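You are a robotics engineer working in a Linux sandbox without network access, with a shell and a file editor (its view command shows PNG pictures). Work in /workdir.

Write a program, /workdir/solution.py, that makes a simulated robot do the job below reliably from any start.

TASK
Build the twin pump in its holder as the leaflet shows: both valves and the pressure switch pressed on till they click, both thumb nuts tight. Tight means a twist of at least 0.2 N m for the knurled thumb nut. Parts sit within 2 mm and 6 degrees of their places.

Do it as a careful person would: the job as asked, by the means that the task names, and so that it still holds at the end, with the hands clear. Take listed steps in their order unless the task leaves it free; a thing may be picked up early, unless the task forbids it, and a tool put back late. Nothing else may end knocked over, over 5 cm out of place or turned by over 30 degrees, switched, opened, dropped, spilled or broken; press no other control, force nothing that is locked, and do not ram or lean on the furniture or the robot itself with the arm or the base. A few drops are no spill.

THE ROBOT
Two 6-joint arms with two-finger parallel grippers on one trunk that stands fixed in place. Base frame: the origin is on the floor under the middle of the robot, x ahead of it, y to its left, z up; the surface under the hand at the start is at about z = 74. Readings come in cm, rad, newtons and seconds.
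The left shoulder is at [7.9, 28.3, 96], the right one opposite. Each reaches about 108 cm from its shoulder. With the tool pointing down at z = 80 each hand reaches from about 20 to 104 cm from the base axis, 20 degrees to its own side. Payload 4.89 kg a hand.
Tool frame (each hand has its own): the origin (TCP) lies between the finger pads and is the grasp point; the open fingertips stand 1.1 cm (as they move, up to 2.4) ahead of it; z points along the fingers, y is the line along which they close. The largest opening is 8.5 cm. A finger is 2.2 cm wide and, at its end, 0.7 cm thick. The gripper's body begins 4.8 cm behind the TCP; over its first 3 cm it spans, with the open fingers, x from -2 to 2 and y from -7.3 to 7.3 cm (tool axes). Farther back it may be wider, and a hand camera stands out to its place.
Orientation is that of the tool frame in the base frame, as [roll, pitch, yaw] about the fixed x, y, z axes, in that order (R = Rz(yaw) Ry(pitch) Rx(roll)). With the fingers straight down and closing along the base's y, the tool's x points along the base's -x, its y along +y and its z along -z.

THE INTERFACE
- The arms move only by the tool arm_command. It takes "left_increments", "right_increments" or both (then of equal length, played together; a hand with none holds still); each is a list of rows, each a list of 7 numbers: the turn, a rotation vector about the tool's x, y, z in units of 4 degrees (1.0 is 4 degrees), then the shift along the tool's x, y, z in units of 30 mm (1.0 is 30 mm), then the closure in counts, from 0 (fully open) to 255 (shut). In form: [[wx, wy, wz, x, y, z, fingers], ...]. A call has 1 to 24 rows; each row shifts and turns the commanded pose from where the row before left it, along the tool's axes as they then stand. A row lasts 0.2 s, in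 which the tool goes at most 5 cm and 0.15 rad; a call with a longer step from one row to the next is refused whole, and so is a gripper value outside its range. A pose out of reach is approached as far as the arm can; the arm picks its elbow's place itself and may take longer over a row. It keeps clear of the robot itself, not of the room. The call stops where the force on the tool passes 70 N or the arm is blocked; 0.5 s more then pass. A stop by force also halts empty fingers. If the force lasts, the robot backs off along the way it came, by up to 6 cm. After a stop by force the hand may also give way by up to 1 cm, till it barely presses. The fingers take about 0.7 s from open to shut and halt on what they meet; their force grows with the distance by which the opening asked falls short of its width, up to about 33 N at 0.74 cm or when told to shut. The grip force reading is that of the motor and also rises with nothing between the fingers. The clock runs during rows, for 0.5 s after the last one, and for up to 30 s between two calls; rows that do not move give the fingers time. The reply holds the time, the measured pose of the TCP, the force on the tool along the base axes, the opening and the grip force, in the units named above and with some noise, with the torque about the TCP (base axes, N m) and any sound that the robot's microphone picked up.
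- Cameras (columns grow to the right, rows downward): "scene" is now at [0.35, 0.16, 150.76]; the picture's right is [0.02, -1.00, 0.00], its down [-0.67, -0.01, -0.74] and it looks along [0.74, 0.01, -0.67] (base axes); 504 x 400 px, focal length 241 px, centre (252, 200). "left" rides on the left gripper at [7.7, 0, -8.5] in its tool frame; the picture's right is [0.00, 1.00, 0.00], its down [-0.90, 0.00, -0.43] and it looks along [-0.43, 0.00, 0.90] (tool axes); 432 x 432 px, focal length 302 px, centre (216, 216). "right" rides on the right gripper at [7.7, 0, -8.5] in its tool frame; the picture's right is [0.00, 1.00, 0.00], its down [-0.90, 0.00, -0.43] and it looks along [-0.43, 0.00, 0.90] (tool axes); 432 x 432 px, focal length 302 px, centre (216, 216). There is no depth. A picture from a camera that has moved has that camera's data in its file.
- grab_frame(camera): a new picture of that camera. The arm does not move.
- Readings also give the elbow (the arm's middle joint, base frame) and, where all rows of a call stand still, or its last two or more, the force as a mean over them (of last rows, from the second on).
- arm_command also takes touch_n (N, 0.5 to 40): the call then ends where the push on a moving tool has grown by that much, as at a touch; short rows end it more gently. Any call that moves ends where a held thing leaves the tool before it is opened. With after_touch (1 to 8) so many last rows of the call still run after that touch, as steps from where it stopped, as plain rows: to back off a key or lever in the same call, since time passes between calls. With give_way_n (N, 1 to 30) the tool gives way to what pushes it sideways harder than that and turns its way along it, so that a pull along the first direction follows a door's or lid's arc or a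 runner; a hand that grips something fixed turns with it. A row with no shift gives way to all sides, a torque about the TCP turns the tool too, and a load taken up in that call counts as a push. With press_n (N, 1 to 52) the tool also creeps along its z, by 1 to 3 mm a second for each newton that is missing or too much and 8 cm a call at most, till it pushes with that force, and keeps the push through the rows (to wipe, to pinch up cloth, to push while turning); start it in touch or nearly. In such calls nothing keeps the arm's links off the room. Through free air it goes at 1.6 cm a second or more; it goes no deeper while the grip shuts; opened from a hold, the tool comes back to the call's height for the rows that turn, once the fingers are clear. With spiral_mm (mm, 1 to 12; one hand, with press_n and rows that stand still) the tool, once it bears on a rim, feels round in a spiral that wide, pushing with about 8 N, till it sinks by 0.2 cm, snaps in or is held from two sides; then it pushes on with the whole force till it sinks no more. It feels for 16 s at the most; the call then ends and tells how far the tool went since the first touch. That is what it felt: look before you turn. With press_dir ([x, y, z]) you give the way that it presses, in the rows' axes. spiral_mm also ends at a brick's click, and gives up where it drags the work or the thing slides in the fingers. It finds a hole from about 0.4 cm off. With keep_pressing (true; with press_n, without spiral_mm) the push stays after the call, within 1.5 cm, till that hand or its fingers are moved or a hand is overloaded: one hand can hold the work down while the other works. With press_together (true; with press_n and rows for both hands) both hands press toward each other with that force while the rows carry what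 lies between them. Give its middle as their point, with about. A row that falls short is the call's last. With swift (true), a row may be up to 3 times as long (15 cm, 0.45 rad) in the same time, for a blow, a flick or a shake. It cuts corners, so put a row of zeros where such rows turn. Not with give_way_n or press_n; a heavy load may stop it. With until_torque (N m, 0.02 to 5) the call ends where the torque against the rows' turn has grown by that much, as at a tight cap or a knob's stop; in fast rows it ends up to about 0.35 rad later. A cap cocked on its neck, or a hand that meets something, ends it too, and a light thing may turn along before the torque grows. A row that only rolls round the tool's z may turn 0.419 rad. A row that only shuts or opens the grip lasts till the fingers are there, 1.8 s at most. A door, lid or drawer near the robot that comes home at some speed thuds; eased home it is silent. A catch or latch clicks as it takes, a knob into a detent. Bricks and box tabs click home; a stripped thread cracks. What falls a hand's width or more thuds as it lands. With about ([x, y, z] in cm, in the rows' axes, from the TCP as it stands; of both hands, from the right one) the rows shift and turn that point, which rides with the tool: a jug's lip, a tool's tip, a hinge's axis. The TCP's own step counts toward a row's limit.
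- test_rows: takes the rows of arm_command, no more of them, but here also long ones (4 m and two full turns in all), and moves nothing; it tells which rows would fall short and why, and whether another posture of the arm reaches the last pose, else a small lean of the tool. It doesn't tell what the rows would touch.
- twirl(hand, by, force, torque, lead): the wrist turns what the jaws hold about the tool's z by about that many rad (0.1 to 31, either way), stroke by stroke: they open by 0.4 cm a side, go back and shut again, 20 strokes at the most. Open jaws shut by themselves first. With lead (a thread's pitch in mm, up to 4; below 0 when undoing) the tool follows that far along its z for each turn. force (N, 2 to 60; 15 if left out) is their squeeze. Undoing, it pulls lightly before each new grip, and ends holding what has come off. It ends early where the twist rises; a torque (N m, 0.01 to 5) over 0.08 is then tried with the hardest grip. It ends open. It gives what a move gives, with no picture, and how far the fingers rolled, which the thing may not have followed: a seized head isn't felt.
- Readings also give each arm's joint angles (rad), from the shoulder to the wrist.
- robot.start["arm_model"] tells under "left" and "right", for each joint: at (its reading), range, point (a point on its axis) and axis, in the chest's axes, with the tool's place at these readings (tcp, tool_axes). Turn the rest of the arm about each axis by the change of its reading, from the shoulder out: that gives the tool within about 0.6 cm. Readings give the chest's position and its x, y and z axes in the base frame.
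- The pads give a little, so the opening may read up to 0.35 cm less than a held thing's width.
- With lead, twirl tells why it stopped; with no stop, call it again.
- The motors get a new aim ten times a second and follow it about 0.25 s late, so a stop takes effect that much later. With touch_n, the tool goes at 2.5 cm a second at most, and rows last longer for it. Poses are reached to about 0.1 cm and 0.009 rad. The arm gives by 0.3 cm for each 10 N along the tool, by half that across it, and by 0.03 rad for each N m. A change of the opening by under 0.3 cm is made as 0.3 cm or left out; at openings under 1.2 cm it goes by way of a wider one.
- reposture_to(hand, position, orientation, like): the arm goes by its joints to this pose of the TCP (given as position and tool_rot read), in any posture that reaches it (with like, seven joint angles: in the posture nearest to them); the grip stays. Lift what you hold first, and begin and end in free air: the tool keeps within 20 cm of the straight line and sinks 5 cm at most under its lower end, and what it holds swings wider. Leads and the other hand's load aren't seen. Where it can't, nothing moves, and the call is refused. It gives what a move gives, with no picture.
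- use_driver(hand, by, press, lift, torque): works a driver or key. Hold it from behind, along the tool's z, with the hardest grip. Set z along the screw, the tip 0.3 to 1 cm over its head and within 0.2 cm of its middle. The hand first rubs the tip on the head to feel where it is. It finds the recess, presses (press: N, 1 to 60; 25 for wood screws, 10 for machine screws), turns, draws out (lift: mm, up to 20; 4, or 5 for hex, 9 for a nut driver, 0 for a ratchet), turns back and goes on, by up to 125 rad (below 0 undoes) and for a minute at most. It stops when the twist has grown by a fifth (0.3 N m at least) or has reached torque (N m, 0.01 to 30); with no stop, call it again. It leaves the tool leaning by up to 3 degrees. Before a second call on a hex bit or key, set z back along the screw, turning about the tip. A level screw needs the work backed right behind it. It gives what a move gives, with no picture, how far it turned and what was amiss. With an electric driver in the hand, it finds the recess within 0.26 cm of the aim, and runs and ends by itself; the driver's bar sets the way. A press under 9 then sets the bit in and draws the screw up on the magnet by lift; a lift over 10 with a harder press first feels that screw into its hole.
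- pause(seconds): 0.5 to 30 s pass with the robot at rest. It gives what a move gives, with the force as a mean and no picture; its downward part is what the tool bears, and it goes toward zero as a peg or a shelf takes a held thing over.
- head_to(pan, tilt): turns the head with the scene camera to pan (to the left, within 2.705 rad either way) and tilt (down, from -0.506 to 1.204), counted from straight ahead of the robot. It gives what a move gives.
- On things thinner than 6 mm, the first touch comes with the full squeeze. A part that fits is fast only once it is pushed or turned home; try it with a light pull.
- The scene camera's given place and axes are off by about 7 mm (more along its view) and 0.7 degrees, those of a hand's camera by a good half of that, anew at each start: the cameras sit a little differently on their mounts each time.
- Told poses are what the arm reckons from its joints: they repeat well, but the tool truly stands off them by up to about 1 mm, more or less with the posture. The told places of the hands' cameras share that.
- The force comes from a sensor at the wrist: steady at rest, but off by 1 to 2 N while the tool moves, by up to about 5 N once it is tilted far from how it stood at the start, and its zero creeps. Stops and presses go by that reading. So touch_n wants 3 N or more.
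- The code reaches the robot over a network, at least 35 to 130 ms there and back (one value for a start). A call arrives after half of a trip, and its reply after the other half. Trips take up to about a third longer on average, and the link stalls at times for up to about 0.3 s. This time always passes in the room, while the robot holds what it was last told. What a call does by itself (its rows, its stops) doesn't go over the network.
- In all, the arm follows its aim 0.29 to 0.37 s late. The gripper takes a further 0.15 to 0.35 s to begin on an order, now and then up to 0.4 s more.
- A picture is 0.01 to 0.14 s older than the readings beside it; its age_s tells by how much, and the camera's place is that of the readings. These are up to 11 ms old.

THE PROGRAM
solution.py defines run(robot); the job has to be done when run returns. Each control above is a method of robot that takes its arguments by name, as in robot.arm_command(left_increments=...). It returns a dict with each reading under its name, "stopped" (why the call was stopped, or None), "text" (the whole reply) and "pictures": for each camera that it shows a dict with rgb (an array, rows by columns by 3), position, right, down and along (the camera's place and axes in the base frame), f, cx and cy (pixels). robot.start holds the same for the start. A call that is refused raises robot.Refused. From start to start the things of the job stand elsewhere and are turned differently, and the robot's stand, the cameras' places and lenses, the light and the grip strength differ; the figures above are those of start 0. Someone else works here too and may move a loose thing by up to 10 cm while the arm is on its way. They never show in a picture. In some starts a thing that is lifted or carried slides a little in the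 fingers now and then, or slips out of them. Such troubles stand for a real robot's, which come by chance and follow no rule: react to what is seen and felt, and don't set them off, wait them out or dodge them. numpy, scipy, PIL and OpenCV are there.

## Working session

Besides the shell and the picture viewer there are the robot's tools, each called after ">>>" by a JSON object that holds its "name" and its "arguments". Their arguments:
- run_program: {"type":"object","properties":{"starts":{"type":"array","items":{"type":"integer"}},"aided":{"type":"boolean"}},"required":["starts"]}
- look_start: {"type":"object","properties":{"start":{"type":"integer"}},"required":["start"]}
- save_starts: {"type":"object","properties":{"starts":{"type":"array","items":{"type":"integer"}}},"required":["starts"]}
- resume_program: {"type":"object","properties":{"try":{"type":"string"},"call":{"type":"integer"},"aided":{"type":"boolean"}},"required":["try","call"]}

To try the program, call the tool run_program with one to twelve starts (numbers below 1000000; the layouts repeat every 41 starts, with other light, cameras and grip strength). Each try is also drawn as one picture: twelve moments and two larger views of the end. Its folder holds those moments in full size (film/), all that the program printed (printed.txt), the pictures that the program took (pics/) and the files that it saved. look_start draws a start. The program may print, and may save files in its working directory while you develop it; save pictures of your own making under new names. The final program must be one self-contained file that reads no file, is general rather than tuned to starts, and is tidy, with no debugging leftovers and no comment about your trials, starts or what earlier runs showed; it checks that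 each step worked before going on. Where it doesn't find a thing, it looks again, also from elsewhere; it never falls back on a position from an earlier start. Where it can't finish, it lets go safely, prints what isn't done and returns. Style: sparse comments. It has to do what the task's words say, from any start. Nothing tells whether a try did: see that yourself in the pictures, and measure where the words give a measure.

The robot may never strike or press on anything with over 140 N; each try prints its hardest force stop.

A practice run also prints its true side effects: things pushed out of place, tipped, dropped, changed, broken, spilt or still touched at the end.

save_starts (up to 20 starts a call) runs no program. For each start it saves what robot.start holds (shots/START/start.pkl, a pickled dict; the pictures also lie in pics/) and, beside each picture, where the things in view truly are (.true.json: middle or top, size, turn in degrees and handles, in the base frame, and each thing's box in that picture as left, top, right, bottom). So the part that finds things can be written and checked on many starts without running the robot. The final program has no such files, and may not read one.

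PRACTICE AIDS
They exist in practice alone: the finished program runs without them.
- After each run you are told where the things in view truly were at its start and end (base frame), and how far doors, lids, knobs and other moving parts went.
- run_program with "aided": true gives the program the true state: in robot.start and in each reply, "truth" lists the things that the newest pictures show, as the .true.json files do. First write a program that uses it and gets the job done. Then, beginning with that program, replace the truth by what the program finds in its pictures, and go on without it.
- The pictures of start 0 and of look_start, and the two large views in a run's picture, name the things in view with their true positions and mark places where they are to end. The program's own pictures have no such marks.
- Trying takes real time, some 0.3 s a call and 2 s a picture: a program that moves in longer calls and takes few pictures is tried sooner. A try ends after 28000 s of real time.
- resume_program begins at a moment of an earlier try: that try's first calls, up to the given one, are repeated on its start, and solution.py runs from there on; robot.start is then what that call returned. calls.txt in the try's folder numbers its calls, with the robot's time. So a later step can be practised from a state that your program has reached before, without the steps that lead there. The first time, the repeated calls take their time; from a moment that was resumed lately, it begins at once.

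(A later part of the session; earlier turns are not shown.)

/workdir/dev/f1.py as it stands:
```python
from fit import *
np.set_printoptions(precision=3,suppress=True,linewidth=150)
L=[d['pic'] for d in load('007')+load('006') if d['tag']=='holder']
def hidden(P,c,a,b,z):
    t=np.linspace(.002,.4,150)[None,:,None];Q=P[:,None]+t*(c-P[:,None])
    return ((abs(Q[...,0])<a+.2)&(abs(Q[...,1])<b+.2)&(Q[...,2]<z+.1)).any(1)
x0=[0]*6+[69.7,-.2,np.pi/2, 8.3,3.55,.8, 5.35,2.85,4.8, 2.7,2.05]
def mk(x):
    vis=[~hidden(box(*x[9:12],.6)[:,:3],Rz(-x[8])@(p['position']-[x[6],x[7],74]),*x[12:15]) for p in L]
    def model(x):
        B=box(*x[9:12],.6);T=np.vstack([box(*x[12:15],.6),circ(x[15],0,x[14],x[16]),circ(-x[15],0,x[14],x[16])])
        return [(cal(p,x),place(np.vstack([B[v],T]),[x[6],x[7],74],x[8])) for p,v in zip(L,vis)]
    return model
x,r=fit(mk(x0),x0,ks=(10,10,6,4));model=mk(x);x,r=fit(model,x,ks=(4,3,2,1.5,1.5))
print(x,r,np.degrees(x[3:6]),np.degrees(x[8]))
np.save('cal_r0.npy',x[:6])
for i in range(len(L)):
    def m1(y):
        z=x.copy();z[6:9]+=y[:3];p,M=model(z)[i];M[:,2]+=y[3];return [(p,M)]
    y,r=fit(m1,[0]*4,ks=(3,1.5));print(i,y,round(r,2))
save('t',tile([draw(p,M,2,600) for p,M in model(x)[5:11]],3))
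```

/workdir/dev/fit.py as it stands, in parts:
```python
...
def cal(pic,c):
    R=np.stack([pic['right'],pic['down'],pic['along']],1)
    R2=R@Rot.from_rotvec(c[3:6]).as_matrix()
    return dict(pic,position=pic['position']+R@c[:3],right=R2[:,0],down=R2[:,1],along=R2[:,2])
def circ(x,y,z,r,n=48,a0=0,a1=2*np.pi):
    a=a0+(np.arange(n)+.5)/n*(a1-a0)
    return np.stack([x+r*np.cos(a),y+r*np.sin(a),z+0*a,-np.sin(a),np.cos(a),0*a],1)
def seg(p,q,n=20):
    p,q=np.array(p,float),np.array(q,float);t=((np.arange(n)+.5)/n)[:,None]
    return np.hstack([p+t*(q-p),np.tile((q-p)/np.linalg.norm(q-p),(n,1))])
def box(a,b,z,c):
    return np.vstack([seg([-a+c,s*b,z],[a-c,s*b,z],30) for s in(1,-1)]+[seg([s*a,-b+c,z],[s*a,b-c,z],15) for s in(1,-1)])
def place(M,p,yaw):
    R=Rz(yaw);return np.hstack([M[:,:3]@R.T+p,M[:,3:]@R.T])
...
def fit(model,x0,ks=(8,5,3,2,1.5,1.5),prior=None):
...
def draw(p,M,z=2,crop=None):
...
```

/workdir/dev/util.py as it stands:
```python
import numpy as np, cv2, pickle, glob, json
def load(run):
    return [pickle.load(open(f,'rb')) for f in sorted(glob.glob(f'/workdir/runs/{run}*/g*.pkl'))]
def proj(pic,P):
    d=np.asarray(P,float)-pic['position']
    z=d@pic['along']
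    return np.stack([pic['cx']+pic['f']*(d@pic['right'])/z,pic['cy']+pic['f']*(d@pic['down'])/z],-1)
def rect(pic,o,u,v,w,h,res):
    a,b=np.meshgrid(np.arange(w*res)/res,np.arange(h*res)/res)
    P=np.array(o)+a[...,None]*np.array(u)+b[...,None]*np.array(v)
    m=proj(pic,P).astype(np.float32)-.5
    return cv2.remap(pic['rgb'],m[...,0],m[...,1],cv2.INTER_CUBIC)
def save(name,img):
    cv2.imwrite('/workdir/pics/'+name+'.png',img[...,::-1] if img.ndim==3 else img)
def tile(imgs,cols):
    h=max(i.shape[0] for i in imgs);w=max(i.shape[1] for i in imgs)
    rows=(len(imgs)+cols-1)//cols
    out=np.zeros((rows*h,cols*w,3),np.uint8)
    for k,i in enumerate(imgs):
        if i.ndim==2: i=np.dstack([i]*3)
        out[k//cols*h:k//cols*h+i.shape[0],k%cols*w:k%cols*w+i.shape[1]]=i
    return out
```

View /workdir/pics/t.png

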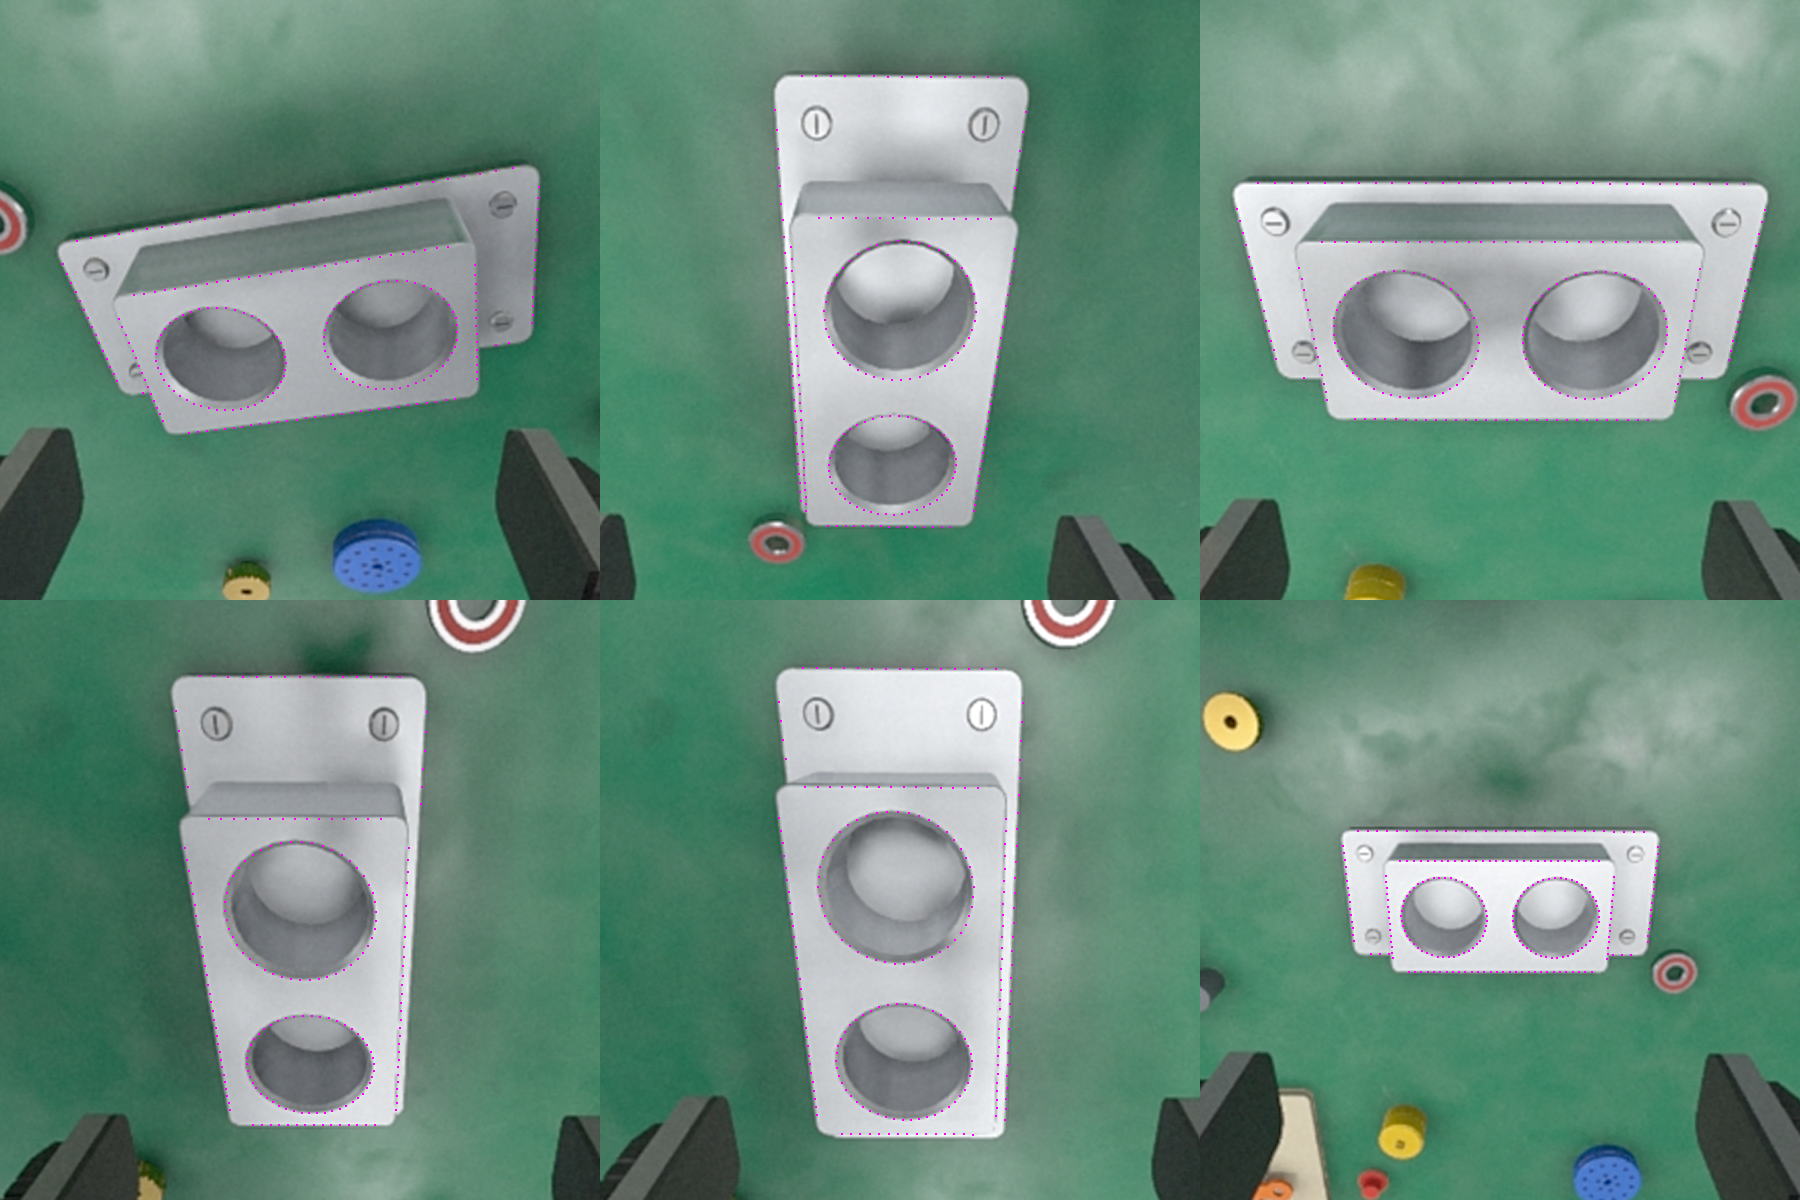

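```bash
cd /workdir
cat > dev/base1.py <<'E'
import numpy as np, cv2, pickle, time
from scipy.spatial.transform import Rotation as Rot
np.set_printoptions(precision=2,suppress=True,linewidth=150)
rad=np.radians
def Rz(a):
    c,s=np.cos(a),np.sin(a); return np.array([[c,-s,0],[s,c,0],[0,0,1.]])
def Ry(a):
    c,s=np.cos(a),np.sin(a); return np.array([[c,0,s],[0,1,0],[-s,0,c]])
def wrap(a): return (a+np.pi)%(2*np.pi)-np.pi
DOWN=np.diag([-1.,1,-1])
CAM=np.array([7.7,0,-8.5]); CAMT=np.arctan2(0.431,0.9023)
def tool(yaw,tilt=0.): return Rz(yaw)@Ry(-tilt)@DOWN
def tip(w): return float(np.interp(w,[0,.88,1.84,3.12,4.52,5.84,7.24,8.52],[2.39,2.43,2.43,2.34,2.17,1.92,1.57,1.08]))
def split(R):
    q=Rot.from_matrix(R@DOWN).as_quat(); yaw=2*np.arctan2(q[2],q[3])
    return yaw,Rot.from_matrix(Rz(-yaw)@R@DOWN).as_rotvec()
N=[0]
class Arm:
    def __init__(s,robot,h):
        s.r=robot;s.h=h;s.side=1 if h=='left' else -1
        s.read(robot.start);s.sync()
        s.g=255 if robot.start[h+'_gripper_force']>5 else int(round(255*(1-s.w/8.5)))
        s.g=max(s.g,0)
    def read(s,rep):
        h=s.h;s.rep=rep
        s.p=np.array(rep[h+'_position']);s.R=Rot.from_euler('xyz',rep[h+'_tool_rot']).as_matrix()
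        s.w=rep[h+'_grip_width'];s.F=np.array(rep.get(h+'_mean force',rep[h+'_wrist_force']))
    def sync(s): s.ap,s.aR=s.p.copy(),s.R.copy()
    def st(s,tag):
        y,l=split(s.R)
        extra={k:v for k,v in s.rep.items() if not k.startswith(('left','right','chest','head','clock','text','truth','pictures','arm_model')) and v}
        print(f"{tag} t{s.rep['clock']} p{s.p} yaw{np.degrees(wrap(y)):.1f} lean{np.degrees(l[:2])} F{s.F} T{s.rep[s.h+'_torque']} w{s.w} gf{s.rep[s.h+'_gripper_force']}",extra or '')
    def heading(s,p,R):
        W=p-24.2*R[:,2]-[6,42*s.side,96]
        return np.arctan2(W[1],W[0])+s.side*np.arcsin(13.4/np.hypot(*W[:2]))
    def send(s,rows,**kw):
        s.read(s.r.arm_command(**{s.h+'_increments':[[float(x) for x in r] for r in rows]},**kw))
        if s.rep['stopped'] or 'press_n' in kw or 'give_way_n' in kw: s.sync()
        return s.rep['stopped']
    def rows(s,p,R,step):
        p0,R0=s.ap,s.aR
        (y0,l0),(y1,l1)=split(R0),split(R)
        h0,h1=s.heading(p0,R0),s.heading(p,R)
        y0=h0+wrap(y0-h0);y1=h1+wrap(y1-h1)
        n=int(np.ceil(max(1e-3,np.linalg.norm(p-p0)/step,np.hypot(y1-y0,np.linalg.norm(l1-l0))/.14)))
        out=[]
        for i in range(1,n+1):
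            t=i/n;pn=p0+t*(p-p0);Rn=Rz(y0+t*(y1-y0))@Rot.from_rotvec(l0+t*(l1-l0)).as_matrix()@DOWN
            out.append([*(np.degrees(Rot.from_matrix(s.aR.T@Rn).as_rotvec())/4),*(s.aR.T@(pn-s.ap)/3),s.g])
            s.ap,s.aR=pn,Rn
        return out
    def go(s,p,R=None,step=4.5,settle=1,**kw):
        p=np.array(p,float);R=s.aR if R is None else R
        rows=s.rows(p,R,step)+[[0]*6+[s.g]]*settle
        for i in range(0,len(rows),24):
            if s.send(rows[i:i+24],**kw):
                if 'touch_n' not in kw: s.st('STOP')
                return True
        if np.linalg.norm(s.p-p)>.25 and not kw: s.st(f'OFF {p}')
    def grip(s,w):
        s.g=int(np.clip(round(255*(1-w/8.5)),0,255));s.send([[0]*6+[s.g]])
    def grab(s,tag=''):
        rep=s.r.grab_frame(camera=s.h);pic=rep['pictures'][s.h];s.truth=rep.get('truth')
        pickle.dump(dict(pic=pic,tag=tag,cam=s.h,truth=s.truth,p=s.p,R=s.R,w=s.w),open(f'g{N[0]:03d}_{tag}.pkl','wb'));N[0]+=1
        return pic
    def look(s,target,dist,pitch,yaw=0.,tag=''):
        R=tool(rad(yaw),rad(pitch)-CAMT)
        c=np.array(target,float)-dist*(R@np.array([-np.sin(CAMT),0,np.cos(CAMT)]))
        s.go(c-R@CAM,R,settle=2)
        return s.grab(tag)
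    def tr(s,name):
        for t in s.truth or []:
            if name in t['name']: print('   truth',t['name'],t['centre'],t['yaw'],t['tilt'],t['foot_top_z'])
E
cat dev/base1.py > solution.py; cat >> solution.py <<'E'
def run(robot):
    L,R=Arm(robot,'left'),Arm(robot,'right')
    R.look([91.1,-9.1,75],17,72,20,'valve')
    R.go(R.ap+[0,0,10])
    R.look([60.6,-12.9,75],17,72,40,'nut')
    R.go(R.ap+[0,0,10])
    R.go([45,-45,100],tool(0))
    for yaw,pitch,d in ((0,0,20),(90,10,20),(0,30,20),(-90,30,18),(-170,10,20),(-90,10,30)):
        L.look([69.5,0,78],d,pitch,yaw,'holder')
    L.go([80,25,100],tool(0))
    for yaw,pitch,d in ((0,20,26),(-60,45,23),(-83,70,23),(0,45,24),(60,45,23),(97,70,23)):
        L.look([93.2,33.9,82],d,pitch,yaw,'motor')
        L.go([*L.ap[:2],97])
E
```

```text
(no output)
```

>>> {"name": "run_program", "arguments": {"starts": [0], "aided": true}}

```text
start 0: the program ran to its end; ended at 61 s after 38 calls; force stops 0; side effects: none; picture: runs/009_start0/film.png
truly, at the start (base frame, cm): twin motor unit middle [93.2, 33.9, 80.9], turned -173.0 degrees; brass drive hub middle [73.5, 25.4, 74.8], turned -81.0 degrees; hub bearing middle [74.3, 10.2, 74.4], turned 100.0 degrees; wobble plate middle [59.3, 20.2, 74.8], turned 126.0 degrees; twin pump diaphragm middle [74.2, 39.3, 74.6], turned -157.0 degrees; valve plate middle [90.1, 7.4, 74.7], turned -162.0 degrees; brass drive hub middle [68.0, 18.5, 74.8], turned -138.0 degrees; hub bearing middle [68.8, 28.0, 74.4], turned -109.0 degrees; wobble plate middle [52.3, 23.3, 74.8], turned -160.0 degrees; twin pump diaphragm middle [90.4, 21.5, 74.6], turned -5.0 degrees; valve plate middle [52.9, -0.9, 74.7], turned -179.0 degrees; drive housing middle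 [58.8, -25.3, 75.8], turned -66.0 degrees; head gasket middle [90.4, -21.9, 75.9], turned -90.0 degrees; twin pump head middle [74.6, -24.3, 75.6], turned -95.0 degrees; umbrella valve middle [95.5, -9.4, 74.8], turned -90.0 degrees; knurled thumb nut middle [51.9, 6.3, 74.7], turned -133.0 degrees
truly, at the end (base frame, cm): twin motor unit middle [93.2, 33.9, 80.9], turned -173.0 degrees; wobble plate middle [59.3, 20.2, 74.8], turned 126.0 degrees; twin pump diaphragm middle [74.2, 39.3, 74.6], turned -157.0 degrees; valve plate middle [90.1, 7.4, 74.7], turned -162.0 degrees; wobble plate middle [52.3, 23.3, 74.8], turned -160.0 degrees; twin pump diaphragm middle [90.4, 21.5, 74.6], turned -5.0 degrees; valve plate middle [52.9, -0.9, 74.7], turned -179.0 degrees; drive housing middle [58.8, -25.3, 75.8], turned -66.0 degrees; head gasket middle [90.4, -21.9, 75.9], turned -90.0 degrees; twin pump head middle [74.6, -24.3, 75.6], turned -95.0 degrees; knurled thumb nut middle [51.9, 6.3, 74.7], turned -133.0 degrees; knurled thumb nut middle [60.6, -12.9, 74.7], turned 52.0 degrees; pressure switch middle [85.9, -6.5, 75.3], turned 54.0 degrees; leaflet middle [110.3, -6.0, 87.3], turned -91.0 degrees
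OFF [94.44 23.81 89.19] t60.2 p[92.95 25.42 91.75] yaw85.0 lean[ -0.08 -36.61] F[-0.9  0.4  0.1] T[-0.05, -0.09, -0.09] w8.52 gf0.1 
OFF [94.44 23.81 97.  ] t61.4 p[92.81 25.8  93.69] yaw84.9 lean[ -0.33 -36.5 ] F[-1.3  0.1 -0.1] T[0.01, -0.15, -0.13] w8.52 gf0.1
```

```bash
cd /workdir/dev; cat > f2.py <<'E'
from fit import *
np.set_printoptions(precision=3,suppress=True,linewidth=150)
A=load('009');B=load('006')
def hidden(P,c,a,b,z):
    t=np.linspace(.002,.4,150)[None,:,None];Q=P[:,None]+t*(c-P[:,None])
    return ((abs(Q[...,0])<a+.2)&(abs(Q[...,1])<b+.2)&(Q[...,2]<z+.1)).any(1)
L=[d['pic'] for d in A if d['tag']=='holder']
Bx=box(8.365,3.57,.78,.6);T=np.vstack([box(5.52,2.966,4.236,.6),circ(2.795,0,4.236,2.135),circ(-2.795,0,4.236,2.135)])
vis=[~hidden(Bx[:,:3],Rz(-1.57)@(p['position']-[69.5,0,74]),5.52,2.97,4.24) for p in L]
x,r=fit(lambda x:[(cal(p,x),place(np.vstack([Bx[v],T]),[x[6],x[7],74],x[8])) for p,v in zip(L,vis)],[0]*6+[69.5,-.09,1.573],ks=(10,10,6,4,3,2,1.5))
print('left',x,r);np.save('cal_l0.npy',x[:6])
C={'left':x[:6],'right':np.load('cal_r0.npy')}
def V(tag): return [cal(d['pic'],C[d['cam']]) for d in B+A if d['tag']==tag]
out=[]
def side(p,c,S=3,res=80):
    a=np.array(c)-p['position'];a[2]=0;a/=np.linalg.norm(a);u=np.array([a[1],-a[0],0])
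    im=rect(p,np.array([c[0],c[1],74+S*1.4])-S*u,u,[0,0,-1],2*S,2*S,res);im=(255*(im/255.)**.6).astype(np.uint8)
    for z in np.arange(0,S*1.4,.5 if S<4 else 1): cv2.circle(im,(int(S*res),int((S*1.4-z)*res)),2,(0,255,255),-1)
    return im
def twin(z,r,ez,er,hr,ex):
    return np.vstack([circ(s*2.8,0,z,r,20,a+.6,a+np.pi-.6) for s in(1,-1) for a in(0,np.pi)]+[circ(s*ex,0,ez,hr,16) for s in(1,-1)]+[circ(ex,0,ez,er,16,-2,2),circ(-ex,0,ez,er,16,np.pi-2,np.pi+2)])
for tag,x0 in (('housing',[58.8,-25.3,np.radians(-66),3.6,2.7,3.6,.9,.35,6.8]),('head',[74.6,-24.3,np.radians(-95),2.2,2.7,2.2,.9,.35,6.8]),('gasket',[90.4,-21.9,np.radians(-90),2.1,2.7,2.1,.9,.35,6.8])):
    P=V(tag);m=lambda x:[(p,place(twin(*x[3:]),[x[0],x[1],74],x[2])) for p in P]
    x,r=fit(m,x0,ks=(4,3,2,1.5));print(tag,x,r);out.append(draw(*m(x)[1],2,600))
P=V('motor')
def motor(z,r,a): return np.vstack([seg([-a,s*r,z],[a,s*r,z]) for s in(1,-1)]+[circ(a,0,z,r,20,-1.57,1.57),circ(-a,0,z,r,20,1.57,4.71)])
def m(x):
    o=[]
    for p in P:
        M=place(motor(*x[3:6]),[x[0],x[1],74],x[2]);n=np.cross(M[:,3:],[0,0,1]);n*=np.sign((n*(M[:,:3]-[x[0],x[1],0])).sum(1))[:,None]
        M[((p['position']-M[:,:3])*n).sum(1)>0,2]=74+x[6]
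        o.append((p,np.vstack([M,place(np.vstack([circ(s*2.8,0,x[7],x[8],16) for s in(1,-1)]),[x[0],x[1],74],x[2])])))
    return o
x,r=fit(m,[93.2,33.9,np.radians(-173),6.6,2.6,5.1,6,6.7,.6],ks=(8,6,4,3,2,1.5));print('motor',x,r)
p=P[4];u=Rz(x[2])[:,0]
im=rect(p,np.array([x[0],x[1],89])-8*u,u,[0,0,-1],16,16,60);im=(255*(im/255.)**.6).astype(np.uint8)
for z in range(15):
    for a in(-6.8,-2.8,2.8,6.8): cv2.circle(im,(int((8+a)*60),(15-z)*60),2,(0,255,255),-1)
sm=[side(V('valve')[-1],[91.1,-9.1,74],2,120),side(V('nut')[-1],[60.6,-12.9,74],2,120),side(V('hub')[-1],[68,18.5,74],2,120),side(V('dia')[-1],[74.2,39.3,74],3,80)]
save('t',tile([im,tile(sm,2)],2))
for tag,c,cs in (('valve',[91.1,-9.1],[1.5,.6,.6,1]),('switch',[85.9,-6.5],[2.3,1.4,2.6,.3]),('nut',[60.6,-12.9],[1.4,1.3,1.4,.32]),('vplate',[52.9,-.9],[1.4,2.3,1.4,.37]),('wobble',[52.3,23.3],[1.3,1.8]),('hub',[68,18.5],[.9,1,1.7,.27]),('bearing',[68.8,28],[.8,1.3,.8,1.1,.8,.77]),('dia',[74.2,39.3],[.3,2.3,1.2,.7])):
    P=V(tag);m=lambda x:[(p,np.vstack([circ(x[0],x[1],74+x[i],x[i+1]) for i in range(2,len(x),2)])) for p in P]
    print(tag,*fit(m,c+cs,ks=(3,3,2,1.5)))
E
python3 f2.py
```

```text
left [-0.353  0.114  0.186 -0.002  0.008  0.005 69.485 -0.049  1.566] 0.1793955232799882
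housing [ 58.824 -25.373  -1.146   3.6     2.681   3.609   0.901   0.33    6.771] 0.19517390920203617
head [ 74.615 -24.357  -1.662   2.065   2.699   2.193   0.889   0.327   6.779] 0.2507257415683152
gasket [ 90.445 -21.972  -1.561   2.117   2.693   2.094   0.879   0.344   6.78 ] 0.17502254402096046
motor [93.141 33.865 -3.028  6.394  2.57   5.203  5.884  6.562  0.598] 0.23651488238225693
valve [91.063 -9.146  1.458  0.612  0.467  1.021] 0.24344422785853415
switch [85.89  -6.527  2.081  1.407  2.479  0.307] 0.16376350713160626
nut [ 60.563 -12.972   1.428   1.255   1.421   0.307] 0.2445858834000494
vplate [52.9   -0.933  1.374  2.268  1.464  0.352] 0.19202595529369199
wobble [52.21  23.269  1.293  1.778] 0.273723218121445
hub [67.952 18.429  0.978  0.972  1.808  0.263] 0.12925276641130423
bearing [68.779 28.031  0.819  1.247  0.926  1.072  0.93   0.741] 0.12628780229991263
dia [74.178 39.255  0.477  2.237  1.203  0.649] 0.3592010619657011
```

View /workdir/pics/t.png

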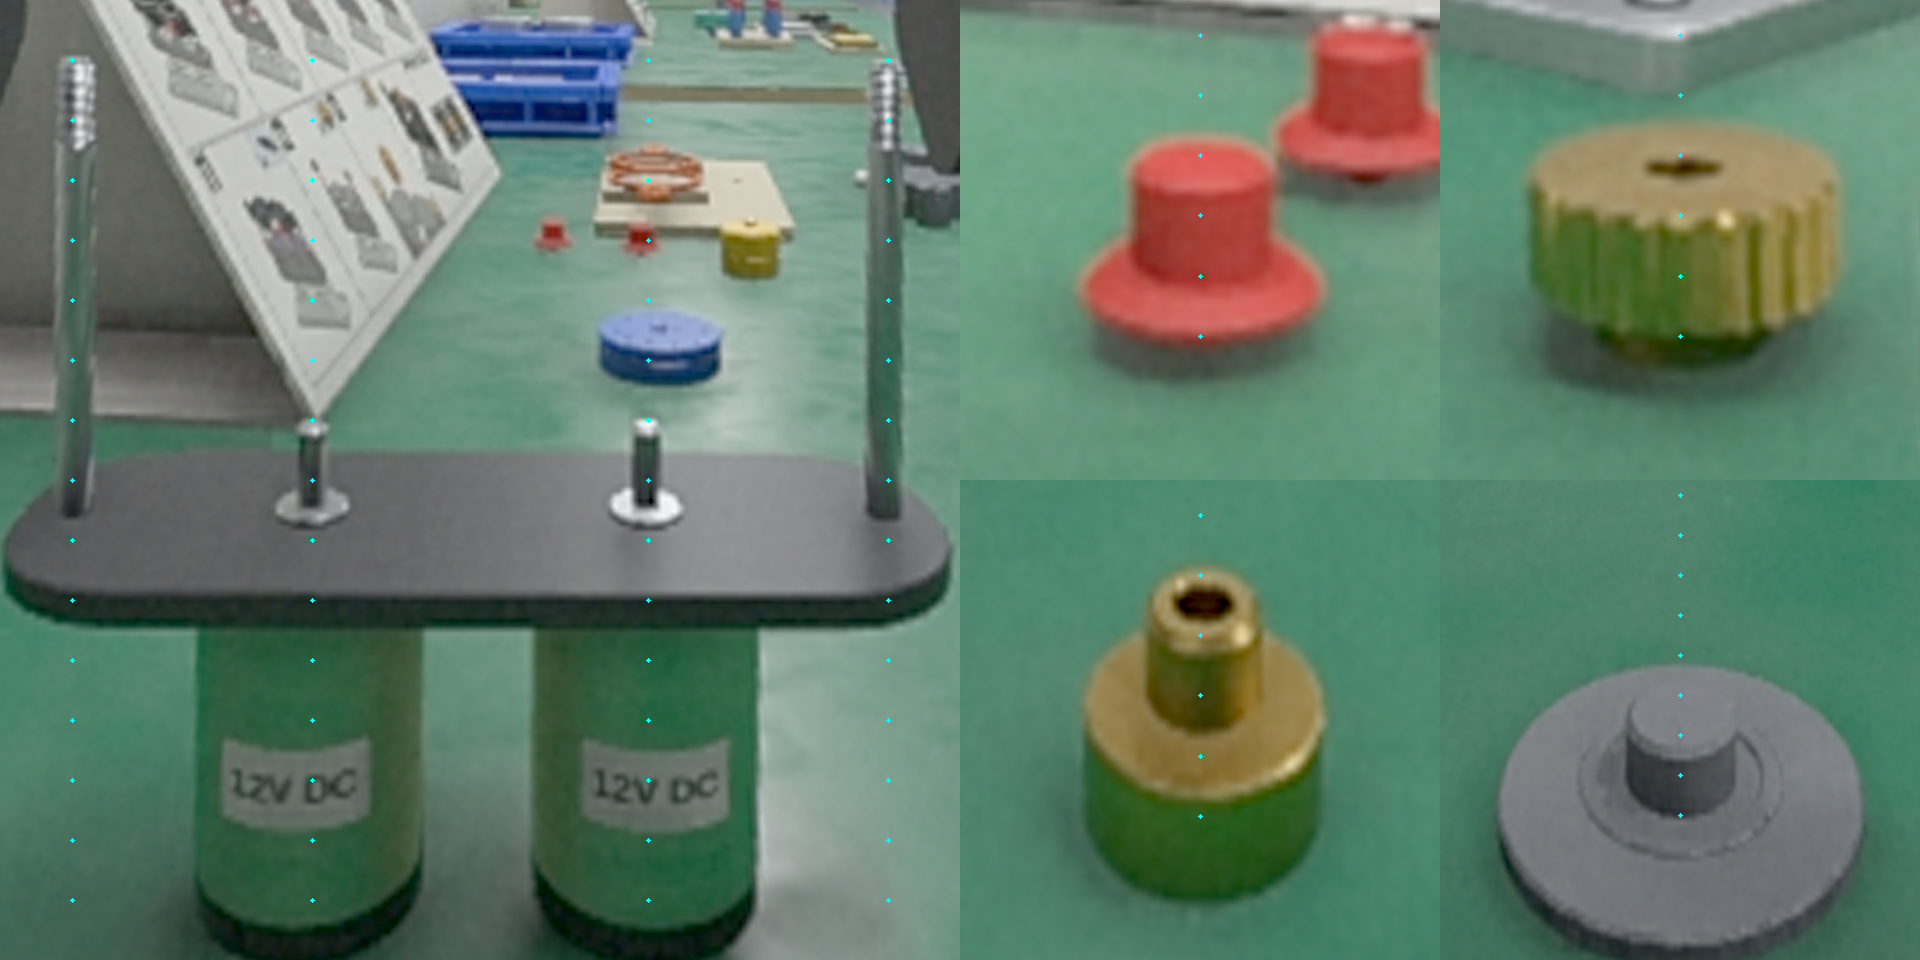

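```bash
cd /workdir
cat > dev/proto.py <<'E'
def pick(a,xy,foot,h,w,yaw,tilt=0,tag='',extra=1.6,sq=1):
    R=tool(rad(yaw),rad(tilt));z=R[:,2]
    p=np.array([*xy,foot+h+1.1*np.sin(rad(tilt))])-tip(w)*z
    a.g=int(max(0,255*(1-(w+extra)/8.5)))
    a.go([*a.ap[:2],max(a.ap[2],94)],settle=0)
    a.go([*p[:2],94],R);a.go(p+[0,0,3],R);a.go(p,R,step=1);a.st(tag+' down')
    a.grip(w-sq);a.st(tag+' gripped')
    a.go(p+[0,0,3],step=1);a.grab(tag+'held');a.st(tag+' lifted')
def put(a,xy,foot,h,w,yaw,up,name,press=0,obs=None):
    R=tool(rad(yaw));p=np.array([*xy,foot+h+tip(w)])
    zc=max(90+h+tip(w),p[2]+up) if 'motor' not in name else p[2]+up+2
    a.go([*a.ap[:2],zc],settle=0);a.go([*p[:2],zc],R);a.go(p+[0,0,up],R,settle=2);a.grab('over');a.st('over');a.tr(name)
    a.go(p-[0,0,.5],R,step=.4,touch_n=4);a.st(f'lowered dz={a.p[2]-p[2]:.2f}');a.grab('low');a.tr(name)
    if press:
        a.send([[0]*6+[a.g]]*6,press_n=press);a.st(f'pressed dz={a.p[2]-p[2]:.2f}')
    if obs: obs.grab('obs')
    a.grip(w+.8);a.go(a.ap+[0,0,4],step=1.5);a.grab('done');a.tr(name);a.st('done')
    a.go([*a.ap[:2],94],settle=0)
HX,HY=69.5,-.05
E
cat dev/base1.py dev/proto.py > solution.py; cat >> solution.py <<'E'
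def run(robot):
    L,R=Arm(robot,'left'),Arm(robot,'right')
    R.look([69.5,0,82],27,65,45,'obs')
    pick(L,[93.17,33.88],74,5.3,5.2,6.5,tag='motor')
    put(L,[HX,HY],74.8,5.3,5.2,-90.2,4.2,'motor',obs=R)
    for xy,s in (([73.5,25.4],1),([68,18.5],-1)):
        pick(L,xy,74,.2,2,-45,tag='hub')
        put(L,[HX,HY+2.8*s],81.35,.2,2,-90,2,'hub',obs=R)
    for xy,s in (([74.3,10.2],1),([68.8,28],-1)):
        pick(L,xy,74,.15,2.6,-90,tag='bearing')
        put(L,[HX,HY+2.8*s],82.25,.15,2.6,-90,1.4,'bearing',obs=R)
    for xy,s in (([59.3,20.2],1),([52.3,23.3],-1)):
        pick(L,xy,74,.3,3.6,-20,tag='wobble')
        put(L,[HX,HY+2.8*s],82.3,.3,3.6,-90,1.4,'wobble',obs=R)
E
```

```text
(no output)
```

>>> {"name": "run_program", "arguments": {"starts": [0], "aided": true}}

```text
start 0: the program ran to its end; ended at 167 s after 128 calls; force stops 0; side effects: none; picture: runs/010_start0/film.png
truly, at the start (base frame, cm): twin motor unit middle [93.2, 33.9, 80.9], turned -173.0 degrees; brass drive hub middle [73.5, 25.4, 74.8], turned -81.0 degrees; hub bearing middle [74.3, 10.2, 74.4], turned 100.0 degrees; wobble plate middle [59.3, 20.2, 74.8], turned 126.0 degrees; twin pump diaphragm middle [74.2, 39.3, 74.6], turned -157.0 degrees; valve plate middle [90.1, 7.4, 74.7], turned -162.0 degrees; brass drive hub middle [68.0, 18.5, 74.8], turned -138.0 degrees; hub bearing middle [68.8, 28.0, 74.4], turned -109.0 degrees; wobble plate middle [52.3, 23.3, 74.8], turned -160.0 degrees; twin pump diaphragm middle [90.4, 21.5, 74.6], turned -5.0 degrees; valve plate middle [52.9, -0.9, 74.7], turned -179.0 degrees; drive housing middle [58.8, -25.3, 75.8], turned -66.0 degrees; head gasket middle [90.4, -21.9, 75.9], turned -90.0 degrees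; twin pump head middle [74.6, -24.3, 75.6], turned -95.0 degrees; umbrella valve middle [95.5, -9.4, 74.8], turned -90.0 degrees; knurled thumb nut middle [51.9, 6.3, 74.7], turned -133.0 degrees
truly, at the end (base frame, cm): twin motor unit middle [69.5, 0.0, 81.7], turned 90.0 degrees; brass drive hub middle [69.5, 2.8, 82.1], turned -125.0 degrees; wobble plate middle [69.5, 2.7, 83.0], turned 56.0 degrees; twin pump diaphragm middle [74.2, 39.3, 74.6], turned -157.0 degrees; valve plate middle [90.1, 7.4, 74.7], turned -162.0 degrees; brass drive hub middle [69.5, -2.8, 82.1], turned 175.0 degrees; hub bearing middle [69.5, -3.2, 83.0], turned -117.0 degrees; wobble plate middle [55.0, 16.2, 74.8], turned -159.0 degrees; twin pump diaphragm middle [90.4, 21.5, 74.6], turned -5.0 degrees; valve plate middle [52.9, -0.9, 74.7], turned -179.0 degrees; drive housing middle [58.8, -25.3, 75.8], turned -66.0 degrees; head gasket middle [90.4, -21.9, 75.9], turned -90.0 degrees; twin pump head middle [74.6, -24.3, 75.6], turned -95.0 degrees; umbrella valve middle [95.5, -9.4, 74.8], turned -90.0 degrees; knurled thumb nut middle [51.9, 6.3, 74.7], turned -133.0 degrees; umbrella valve middle [91.1, -9.1, 74.8], turned -151.0 degrees
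.1 
wobble down t126.6 p[59.3  20.18 76.59] yaw-20.2 lean[-0.09 -0.11] F[0.1 0.  0.5] T[0.0, 0.0, -0.01] w5.2 gf0.0 
wobble gripped t128.0 p[59.29 20.17 76.58] yaw-20.2 lean[-0.09 -0.11] F[0.1  0.07 0.42] T[-0.02, 0.03, 0.0] w3.52 gf27.8 
wobble lifted t129.7 p[59.26 20.16 79.6 ] yaw-20.2 lean[-0.09 -0.11] F[-0.1 -0.2 -0.1] T[0.05, -0.03, -0.01] w3.52 gf28.1 
over t135.8 p[69.5   2.73 86.24] yaw-90.0 lean[-0.21  0.11] F[ 0.24 -0.12  0.09] T[-0.02, -0.06, 0.0] w3.52 gf27.8 
   truth wobble plate [69.5, 2.7, 84.4] 56.0 0 [83.7, 85.2]
   truth wobble plate [52.3, 23.3, 74.8] -160.0 0 [74.0, 75.5]
lowered dz=-0.07 t137.8 p[69.5   2.74 84.81] yaw-90.0 lean[-0.21  0.11] F[ 0.1 -0.1  1.5] T[0.0, -0.03, 0.0] w3.52 gf28.3 {'stopped': "stopped in row 6 (left hand): the force on the tool changed by as much as was asked; the commanded pose now lies on the row's line, as far along as the tool got", 'stopped in row 6 (left hand)': "the force on the tool changed by as much as was asked; the commanded pose now lies on the row's line, as far along as the tool got"}
   truth wobble plate [69.5, 2.7, 83.0] 56.0 0 [82.2, 83.8]
   truth wobble plate [52.3, 23.3, 74.8] -160.0 0 [74.0, 75.5]
   truth wobble plate [69.5, 2.7, 83.0] 56.0 0 [82.2, 83.7]
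   truth wobble plate [52.3, 23.3, 74.8] -160.0 0 [74.0, 75.5]
done t141.3 p[69.5   2.75 88.8 ] yaw-90.0 lean[-0.21  0.11] F[-0.1  0.   0.1] T[0.01, -0.02, -0.01] w4.48 gf0.1 
wobble down t150.5 p[52.37 23.26 76.6 ] yaw-20.1 lean[-0.26  0.11] F[ 0.1 -0.2  0.4] T[0.03, 0.0, 0.0] w5.28 gf0.0 
wobble gripped t152.1 p[52.36 23.26 76.6 ] yaw-20.1 lean[-0.26  0.11] F[ 0.05 -0.16  0.4 ] T[0.02, 0.01, -0.01] w2.56 gf0.1 
wobble lifted t153.8 p[52.35 23.28 79.58] yaw-20.1 lean[-0.26  0.11] F[-0.2  0.1  0.1] T[-0.02, -0.03, 0.0] w2.56 gf0.2 
over t159.8 p[69.48 -2.86 86.27] yaw-89.8 lean[-0.21 -0.11] F[ 0.32 -0.1   0.15] T[0.0, -0.03, -0.02] w2.56 gf0.1 
   truth wobble plate [69.5, 2.7, 83.0] 56.0 0 [82.2, 83.7]
   truth wobble plate [55.0, 16.2, 74.8] -159.0 0 [74.0, 75.5]
lowered dz=-0.50 t162.1 p[69.45 -2.87 84.38] yaw-89.8 lean[-0.21 -0.11] F[0.1 0.  0.6] T[0.01, 0.02, 0.0] w2.56 gf0.0 
   truth wobble plate [69.5, 2.7, 83.0] 56.0 0 [82.2, 83.7]
   truth wobble plate [55.0, 16.2, 74.8] -159.0 0 [74.0, 75.5]
   truth wobble plate [69.5, 2.7, 83.0] 56.0 0 [82.2, 83.7]
   truth wobble plate [55.0, 16.2, 74.8] -159.0 0 [74.0, 75.5]
done t165.6 p[69.46 -2.88 88.39] yaw-89.8 lean[-0.21 -0.11] F[ 0.  -0.2  0.2] T[0.04, 0.0, -0.03] w4.48 gf0.0
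```

```bash
cd /workdir; cat runs/010*/printed.txt | grep -v '74\.[48]\] ' | cut -c1-260 | sed 's/the force on the tool changed by as much as was asked.*got/TOUCH/'; tail -1 runs/010*/calls.txt
```

```text
motor down t10.7 p[93.18 33.94 81.38] yaw6.4 lean[ 0.03 -0.23] F[ 0.  -0.1  0.5] T[0.02, 0.0, 0.0] w6.84 gf0.1 
motor gripped t12.4 p[93.18 33.92 81.39] yaw6.4 lean[ 0.03 -0.23] F[-0.09 -0.53  0.49] T[0.07, -0.09, 0.02] w5.2 gf30.1 
motor lifted t14.0 p[93.13 33.91 84.31] yaw6.4 lean[ 0.03 -0.23] F[-0.4  0.  -5. ] T[0.02, -0.06, -0.01] w5.2 gf30.0 
over t20.2 p[69.53 -0.03 86.38] yaw-90.0 lean[-0.02 -0.  ] F[-0.06 -0.22 -4.75] T[0.03, -0.08, 0.01] w5.2 gf29.4 
   truth twin motor unit [69.6, 0.1, 86.0] 90.0 1 [79.0, 93.0]
lowered dz=0.04 t23.6 p[69.51 -0.08 82.18] yaw-90.0 lean[-0.02 -0.  ] F[-0.2 -0.4 -4.1] T[0.03, -0.01, 0.01] w5.2 gf30.1 {'stopped': "stopped in row 13 (left hand): the force on the tool changed by as much as was asked; the commanded pose now lies on the row's
   truth twin motor unit [69.6, 0.0, 81.8] 90.0 1 [74.8, 88.8]
   truth twin motor unit [69.5, 0.0, 81.7] 90.0 0 [74.8, 88.7]
done t27.0 p[69.54 -0.06 86.2 ] yaw-90.0 lean[-0.02 -0.  ] F[ 0.1  0.1 -0.1] T[0.0, 0.01, -0.02] w6.04 gf0.1 
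hub down t35.6 p[73.55 25.41 76.63] yaw-45.1 lean[0.09 0.11] F[-0.3 -0.3  0.6] T[0.03, -0.06, 0.01] w3.64 gf0.1 
hub gripped t37.0 p[73.56 25.41 76.64] yaw-45.1 lean[0.21 0.11] F[-0.13  0.02  0.66] T[0.03, -0.03, 0.0] w1.96 gf26.9 
hub lifted t38.7 p[73.51 25.43 79.64] yaw-45.1 lean[0.09 0.11] F[-0.2 -0.4 -0.6] T[0.07, -0.04, -0.01] w1.96 gf26.9 
over t44.2 p[69.5   2.76 85.91] yaw-90.1 lean[-0.03 -0.11] F[ 0.39 -0.14 -0.18] T[0.0, -0.01, 0.01] w1.96 gf27.2 
   truth brass drive hub [69.6, 2.7, 84.2] -125.0 1 [83.3, 85.0]
lowered dz=-0.12 t46.6 p[69.51  2.76 83.85] yaw-90.1 lean[-0.03 -0.11] F[-0.3 -0.4  1.4] T[0.06, -0.06, 0.01] w1.96 gf27.4 {'stopped': "stopped in row 8 (left hand): the force on the tool changed by as much as was asked; the commanded pose now lies on the row'
   truth brass drive hub [69.6, 2.7, 82.1] -124.0 0 [81.2, 83.0]
   truth brass drive hub [69.6, 2.7, 82.1] -124.0 0 [81.2, 82.9]
done t49.9 p[69.54  2.77 87.89] yaw-90.1 lean[-0.03 -0.11] F[ 0.   0.2 -0.1] T[-0.03, -0.01, -0.02] w2.88 gf0.2 
hub down t58.7 p[68.   18.52 76.59] yaw-45.2 lean[ 0.03 -0.11] F[ 0.  -0.2  0.5] T[0.04, -0.01, 0.0] w3.56 gf0.1 
hub gripped t60.1 p[68.   18.52 76.57] yaw-45.2 lean[ 0.03 -0.11] F[ 0.02 -0.37  0.6 ] T[0.08, -0.01, 0.01] w2.0 gf31.1 
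hub lifted t61.8 p[67.99 18.52 79.61] yaw-45.2 lean[ 0.03 -0.11] F[-0.6 -0.2 -0.4] T[0.04, -0.09, -0.01] w2.0 gf31.0 
over t67.3 p[69.52 -2.89 85.98] yaw-90.0 lean[0.09 0.  ] F[ 0.2  -0.05 -0.21] T[0.0, -0.04, 0.01] w2.0 gf31.4 
   truth brass drive hub [69.6, 2.7, 82.1] -124.0 0 [81.2, 82.9]
   truth brass drive hub [69.6, -2.9, 84.3] 177.0 1 [83.4, 85.1]
lowered dz=0.97 t69.1 p[69.54 -2.85 84.94] yaw-90.0 lean[0.09 0.  ] F[ 0.1  0.3 -0.1] T[0.02, 0.04, -0.02] w2.0 gf31.8 {'stopped': "stopped in row 5 (left hand): the force on the tool changed by as much as was asked; the commanded pose now lies on the row's li
   truth brass drive hub [69.6, 2.7, 82.1] -124.0 0 [81.2, 82.9]
   truth brass drive hub [69.5, -2.9, 83.3] 177.0 1 [82.4, 84.1]
   truth brass drive hub [69.6, 2.7, 82.1] -124.0 0 [81.2, 82.9]
   truth brass drive hub [69.5, -2.8, 82.1] 175.0 0 [81.2, 82.9]
done t72.5 p[69.51 -2.84 89.02] yaw-90.0 lean[0.09 0.  ] F[-0.1 -0.1  0. ] T[0.02, -0.02, -0.01] w2.8 gf0.1 
bearing down t80.7 p[74.27 10.13 76.6 ] yaw-90.0 lean[-0.09 -0.  ] F[ 0.1 -0.5  0.6] T[0.08, 0.0, 0.0] w4.2 gf0.0 
bearing gripped t82.3 p[74.27 10.13 76.6 ] yaw-90.0 lean[-0.09 -0.  ] F[ 0.03 -0.36  0.68] T[0.04, 0.0, 0.0] w2.56 gf28.0 
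bearing lifted t84.0 p[74.25 10.15 79.54] yaw-90.0 lean[-0.09 -0.  ] F[-0.2 -0.3 -0.4] T[0.05, -0.03, -0.02] w2.56 gf28.3 
over t88.6 p[69.45  2.75 86.21] yaw-90.0 lean[0.02 0.  ] F[ 0.3  -0.2  -0.12] T[0.05, 0.01, 0.0] w2.56 gf28.2 
   truth hub bearing [69.5, 2.8, 84.0] 100.0 0 [83.6, 84.4]
lowered dz=-0.04 t90.7 p[69.45  2.74 84.74] yaw-90.0 lean[0.02 0.  ] F[-0.1  0.1  1.2] T[0.0, -0.01, -0.01] w2.56 gf27.7 {'stopped': "stopped in row 6 (left hand): the force on the tool changed by as much as was asked; the commanded pose now lies on the row's 
   truth hub bearing [69.5, 2.8, 82.5] 100.0 0 [82.1, 83.0]
   truth hub bearing [69.5, 2.8, 82.5] 100.0 0 [82.1, 82.9]
done t94.1 p[69.47  2.74 88.77] yaw-90.0 lean[0.02 0.  ] F[ 0.   0.1 -0.1] T[0.0, -0.01, -0.01] w3.44 gf0.0 
bearing down t102.6 p[68.75 28.02 76.52] yaw-90.0 lean[0.02 0.  ] F[-0.1 -0.2  0.6] T[0.03, -0.03, 0.0] w4.24 gf0.0 
bearing gripped t105.0 p[68.75 28.02 76.53] yaw-90.0 lean[0.02 0.  ] F[-0.07 -0.16  0.58] T[0.03, -0.01, 0.0] w2.4 gf32.1 
bearing lifted t106.6 p[68.79 27.99 79.49] yaw-90.0 lean[0.02 0.  ] F[ 0.  -0.2 -0.4] T[0.04, -0.01, -0.02] w2.4 gf32.1 
over t112.5 p[69.51 -2.86 86.18] yaw-90.0 lean[0.02 0.  ] F[ 0.2  -0.19 -0.04] T[0.01, 0.0, 0.01] w2.4 gf32.0 
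   truth hub bearing [69.5, 2.8, 82.5] 100.0 0 [82.1, 82.9]
   truth hub bearing [69.6, -3.0, 84.4] -113.0 0 [84.0, 84.8]
lowered dz=0.35 t114.3 p[69.5  -2.86 85.13] yaw-90.0 lean[0.02 0.  ] F[0.  0.2 1.2] T[-0.01, -0.02, 0.0] w2.4 gf32.3 {'stopped': "stopped in row 5 (left hand): the force on the tool changed by as much as was asked; the commanded pose now lies on the row's line
   truth hub bearing [69.5, 2.8, 82.5] 100.0 0 [82.1, 82.9]
   truth hub bearing [69.5, -3.0, 83.3] -113.0 1 [82.9, 83.8]
   truth hub bearing [69.5, 2.8, 82.5] 100.0 0 [82.1, 82.9]
   truth hub bearing [69.5, -3.2, 83.0] -117.0 33 [81.8, 84.3]
done t117.5 p[69.49 -2.84 89.14] yaw-90.0 lean[0.02 0.  ] F[ 0.5  0.3 -0.4] T[-0.04, 0.06, -0.02] w3.4 gf0.1 
wobble down t126.6 p[59.3  20.18 76.59] yaw-20.2 lean[-0.09 -0.11] F[0.1 0.  0.5] T[0.0, 0.0, -0.01] w5.2 gf0.0 
wobble gripped t128.0 p[59.29 20.17 76.58] yaw-20.2 lean[-0.09 -0.11] F[0.1  0.07 0.42] T[-0.02, 0.03, 0.0] w3.52 gf27.8 
wobble lifted t129.7 p[59.26 20.16 79.6 ] yaw-20.2 lean[-0.09 -0.11] F[-0.1 -0.2 -0.1] T[0.05, -0.03, -0.01] w3.52 gf28.1 
over t135.8 p[69.5   2.73 86.24] yaw-90.0 lean[-0.21  0.11] F[ 0.24 -0.12  0.09] T[-0.02, -0.06, 0.0] w3.52 gf27.8 
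   truth wobble plate [69.5, 2.7, 84.4] 56.0 0 [83.7, 85.2]
lowered dz=-0.07 t137.8 p[69.5   2.74 84.81] yaw-90.0 lean[-0.21  0.11] F[ 0.1 -0.1  1.5] T[0.0, -0.03, 0.0] w3.52 gf28.3 {'stopped': "stopped in row 6 (left hand): the force on the tool changed by as much as was asked; the commanded pose now lies on the row's
   truth wobble plate [69.5, 2.7, 83.0] 56.0 0 [82.2, 83.8]
   truth wobble plate [69.5, 2.7, 83.0] 56.0 0 [82.2, 83.7]
done t141.3 p[69.5   2.75 88.8 ] yaw-90.0 lean[-0.21  0.11] F[-0.1  0.   0.1] T[0.01, -0.02, -0.01] w4.48 gf0.1 
wobble down t150.5 p[52.37 23.26 76.6 ] yaw-20.1 lean[-0.26  0.11] F[ 0.1 -0.2  0.4] T[0.03, 0.0, 0.0] w5.28 gf0.0 
wobble gripped t152.1 p[52.36 23.26 76.6 ] yaw-20.1 lean[-0.26  0.11] F[ 0.05 -0.16  0.4 ] T[0.02, 0.01, -0.01] w2.56 gf0.1 
wobble lifted t153.8 p[52.35 23.28 79.58] yaw-20.1 lean[-0.26  0.11] F[-0.2  0.1  0.1] T[-0.02, -0.03, 0.0] w2.56 gf0.2 
over t159.8 p[69.48 -2.86 86.27] yaw-89.8 lean[-0.21 -0.11] F[ 0.32 -0.1   0.15] T[0.0, -0.03, -0.02] w2.56 gf0.1 
   truth wobble plate [69.5, 2.7, 83.0] 56.0 0 [82.2, 83.7]
lowered dz=-0.50 t162.1 p[69.45 -2.87 84.38] yaw-89.8 lean[-0.21 -0.11] F[0.1 0.  0.6] T[0.01, 0.02, 0.0] w2.56 gf0.0 
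   truth wobble plate [69.5, 2.7, 83.0] 56.0 0 [82.2, 83.7]
   truth wobble plate [69.5, 2.7, 83.0] 56.0 0 [82.2, 83.7]
done t165.6 p[69.46 -2.88 88.39] yaw-89.8 lean[-0.21 -0.11] F[ 0.  -0.2  0.2] T[0.04, 0.0, -0.03] w4.48 gf0.0 
128 166.9 s arm_command
```

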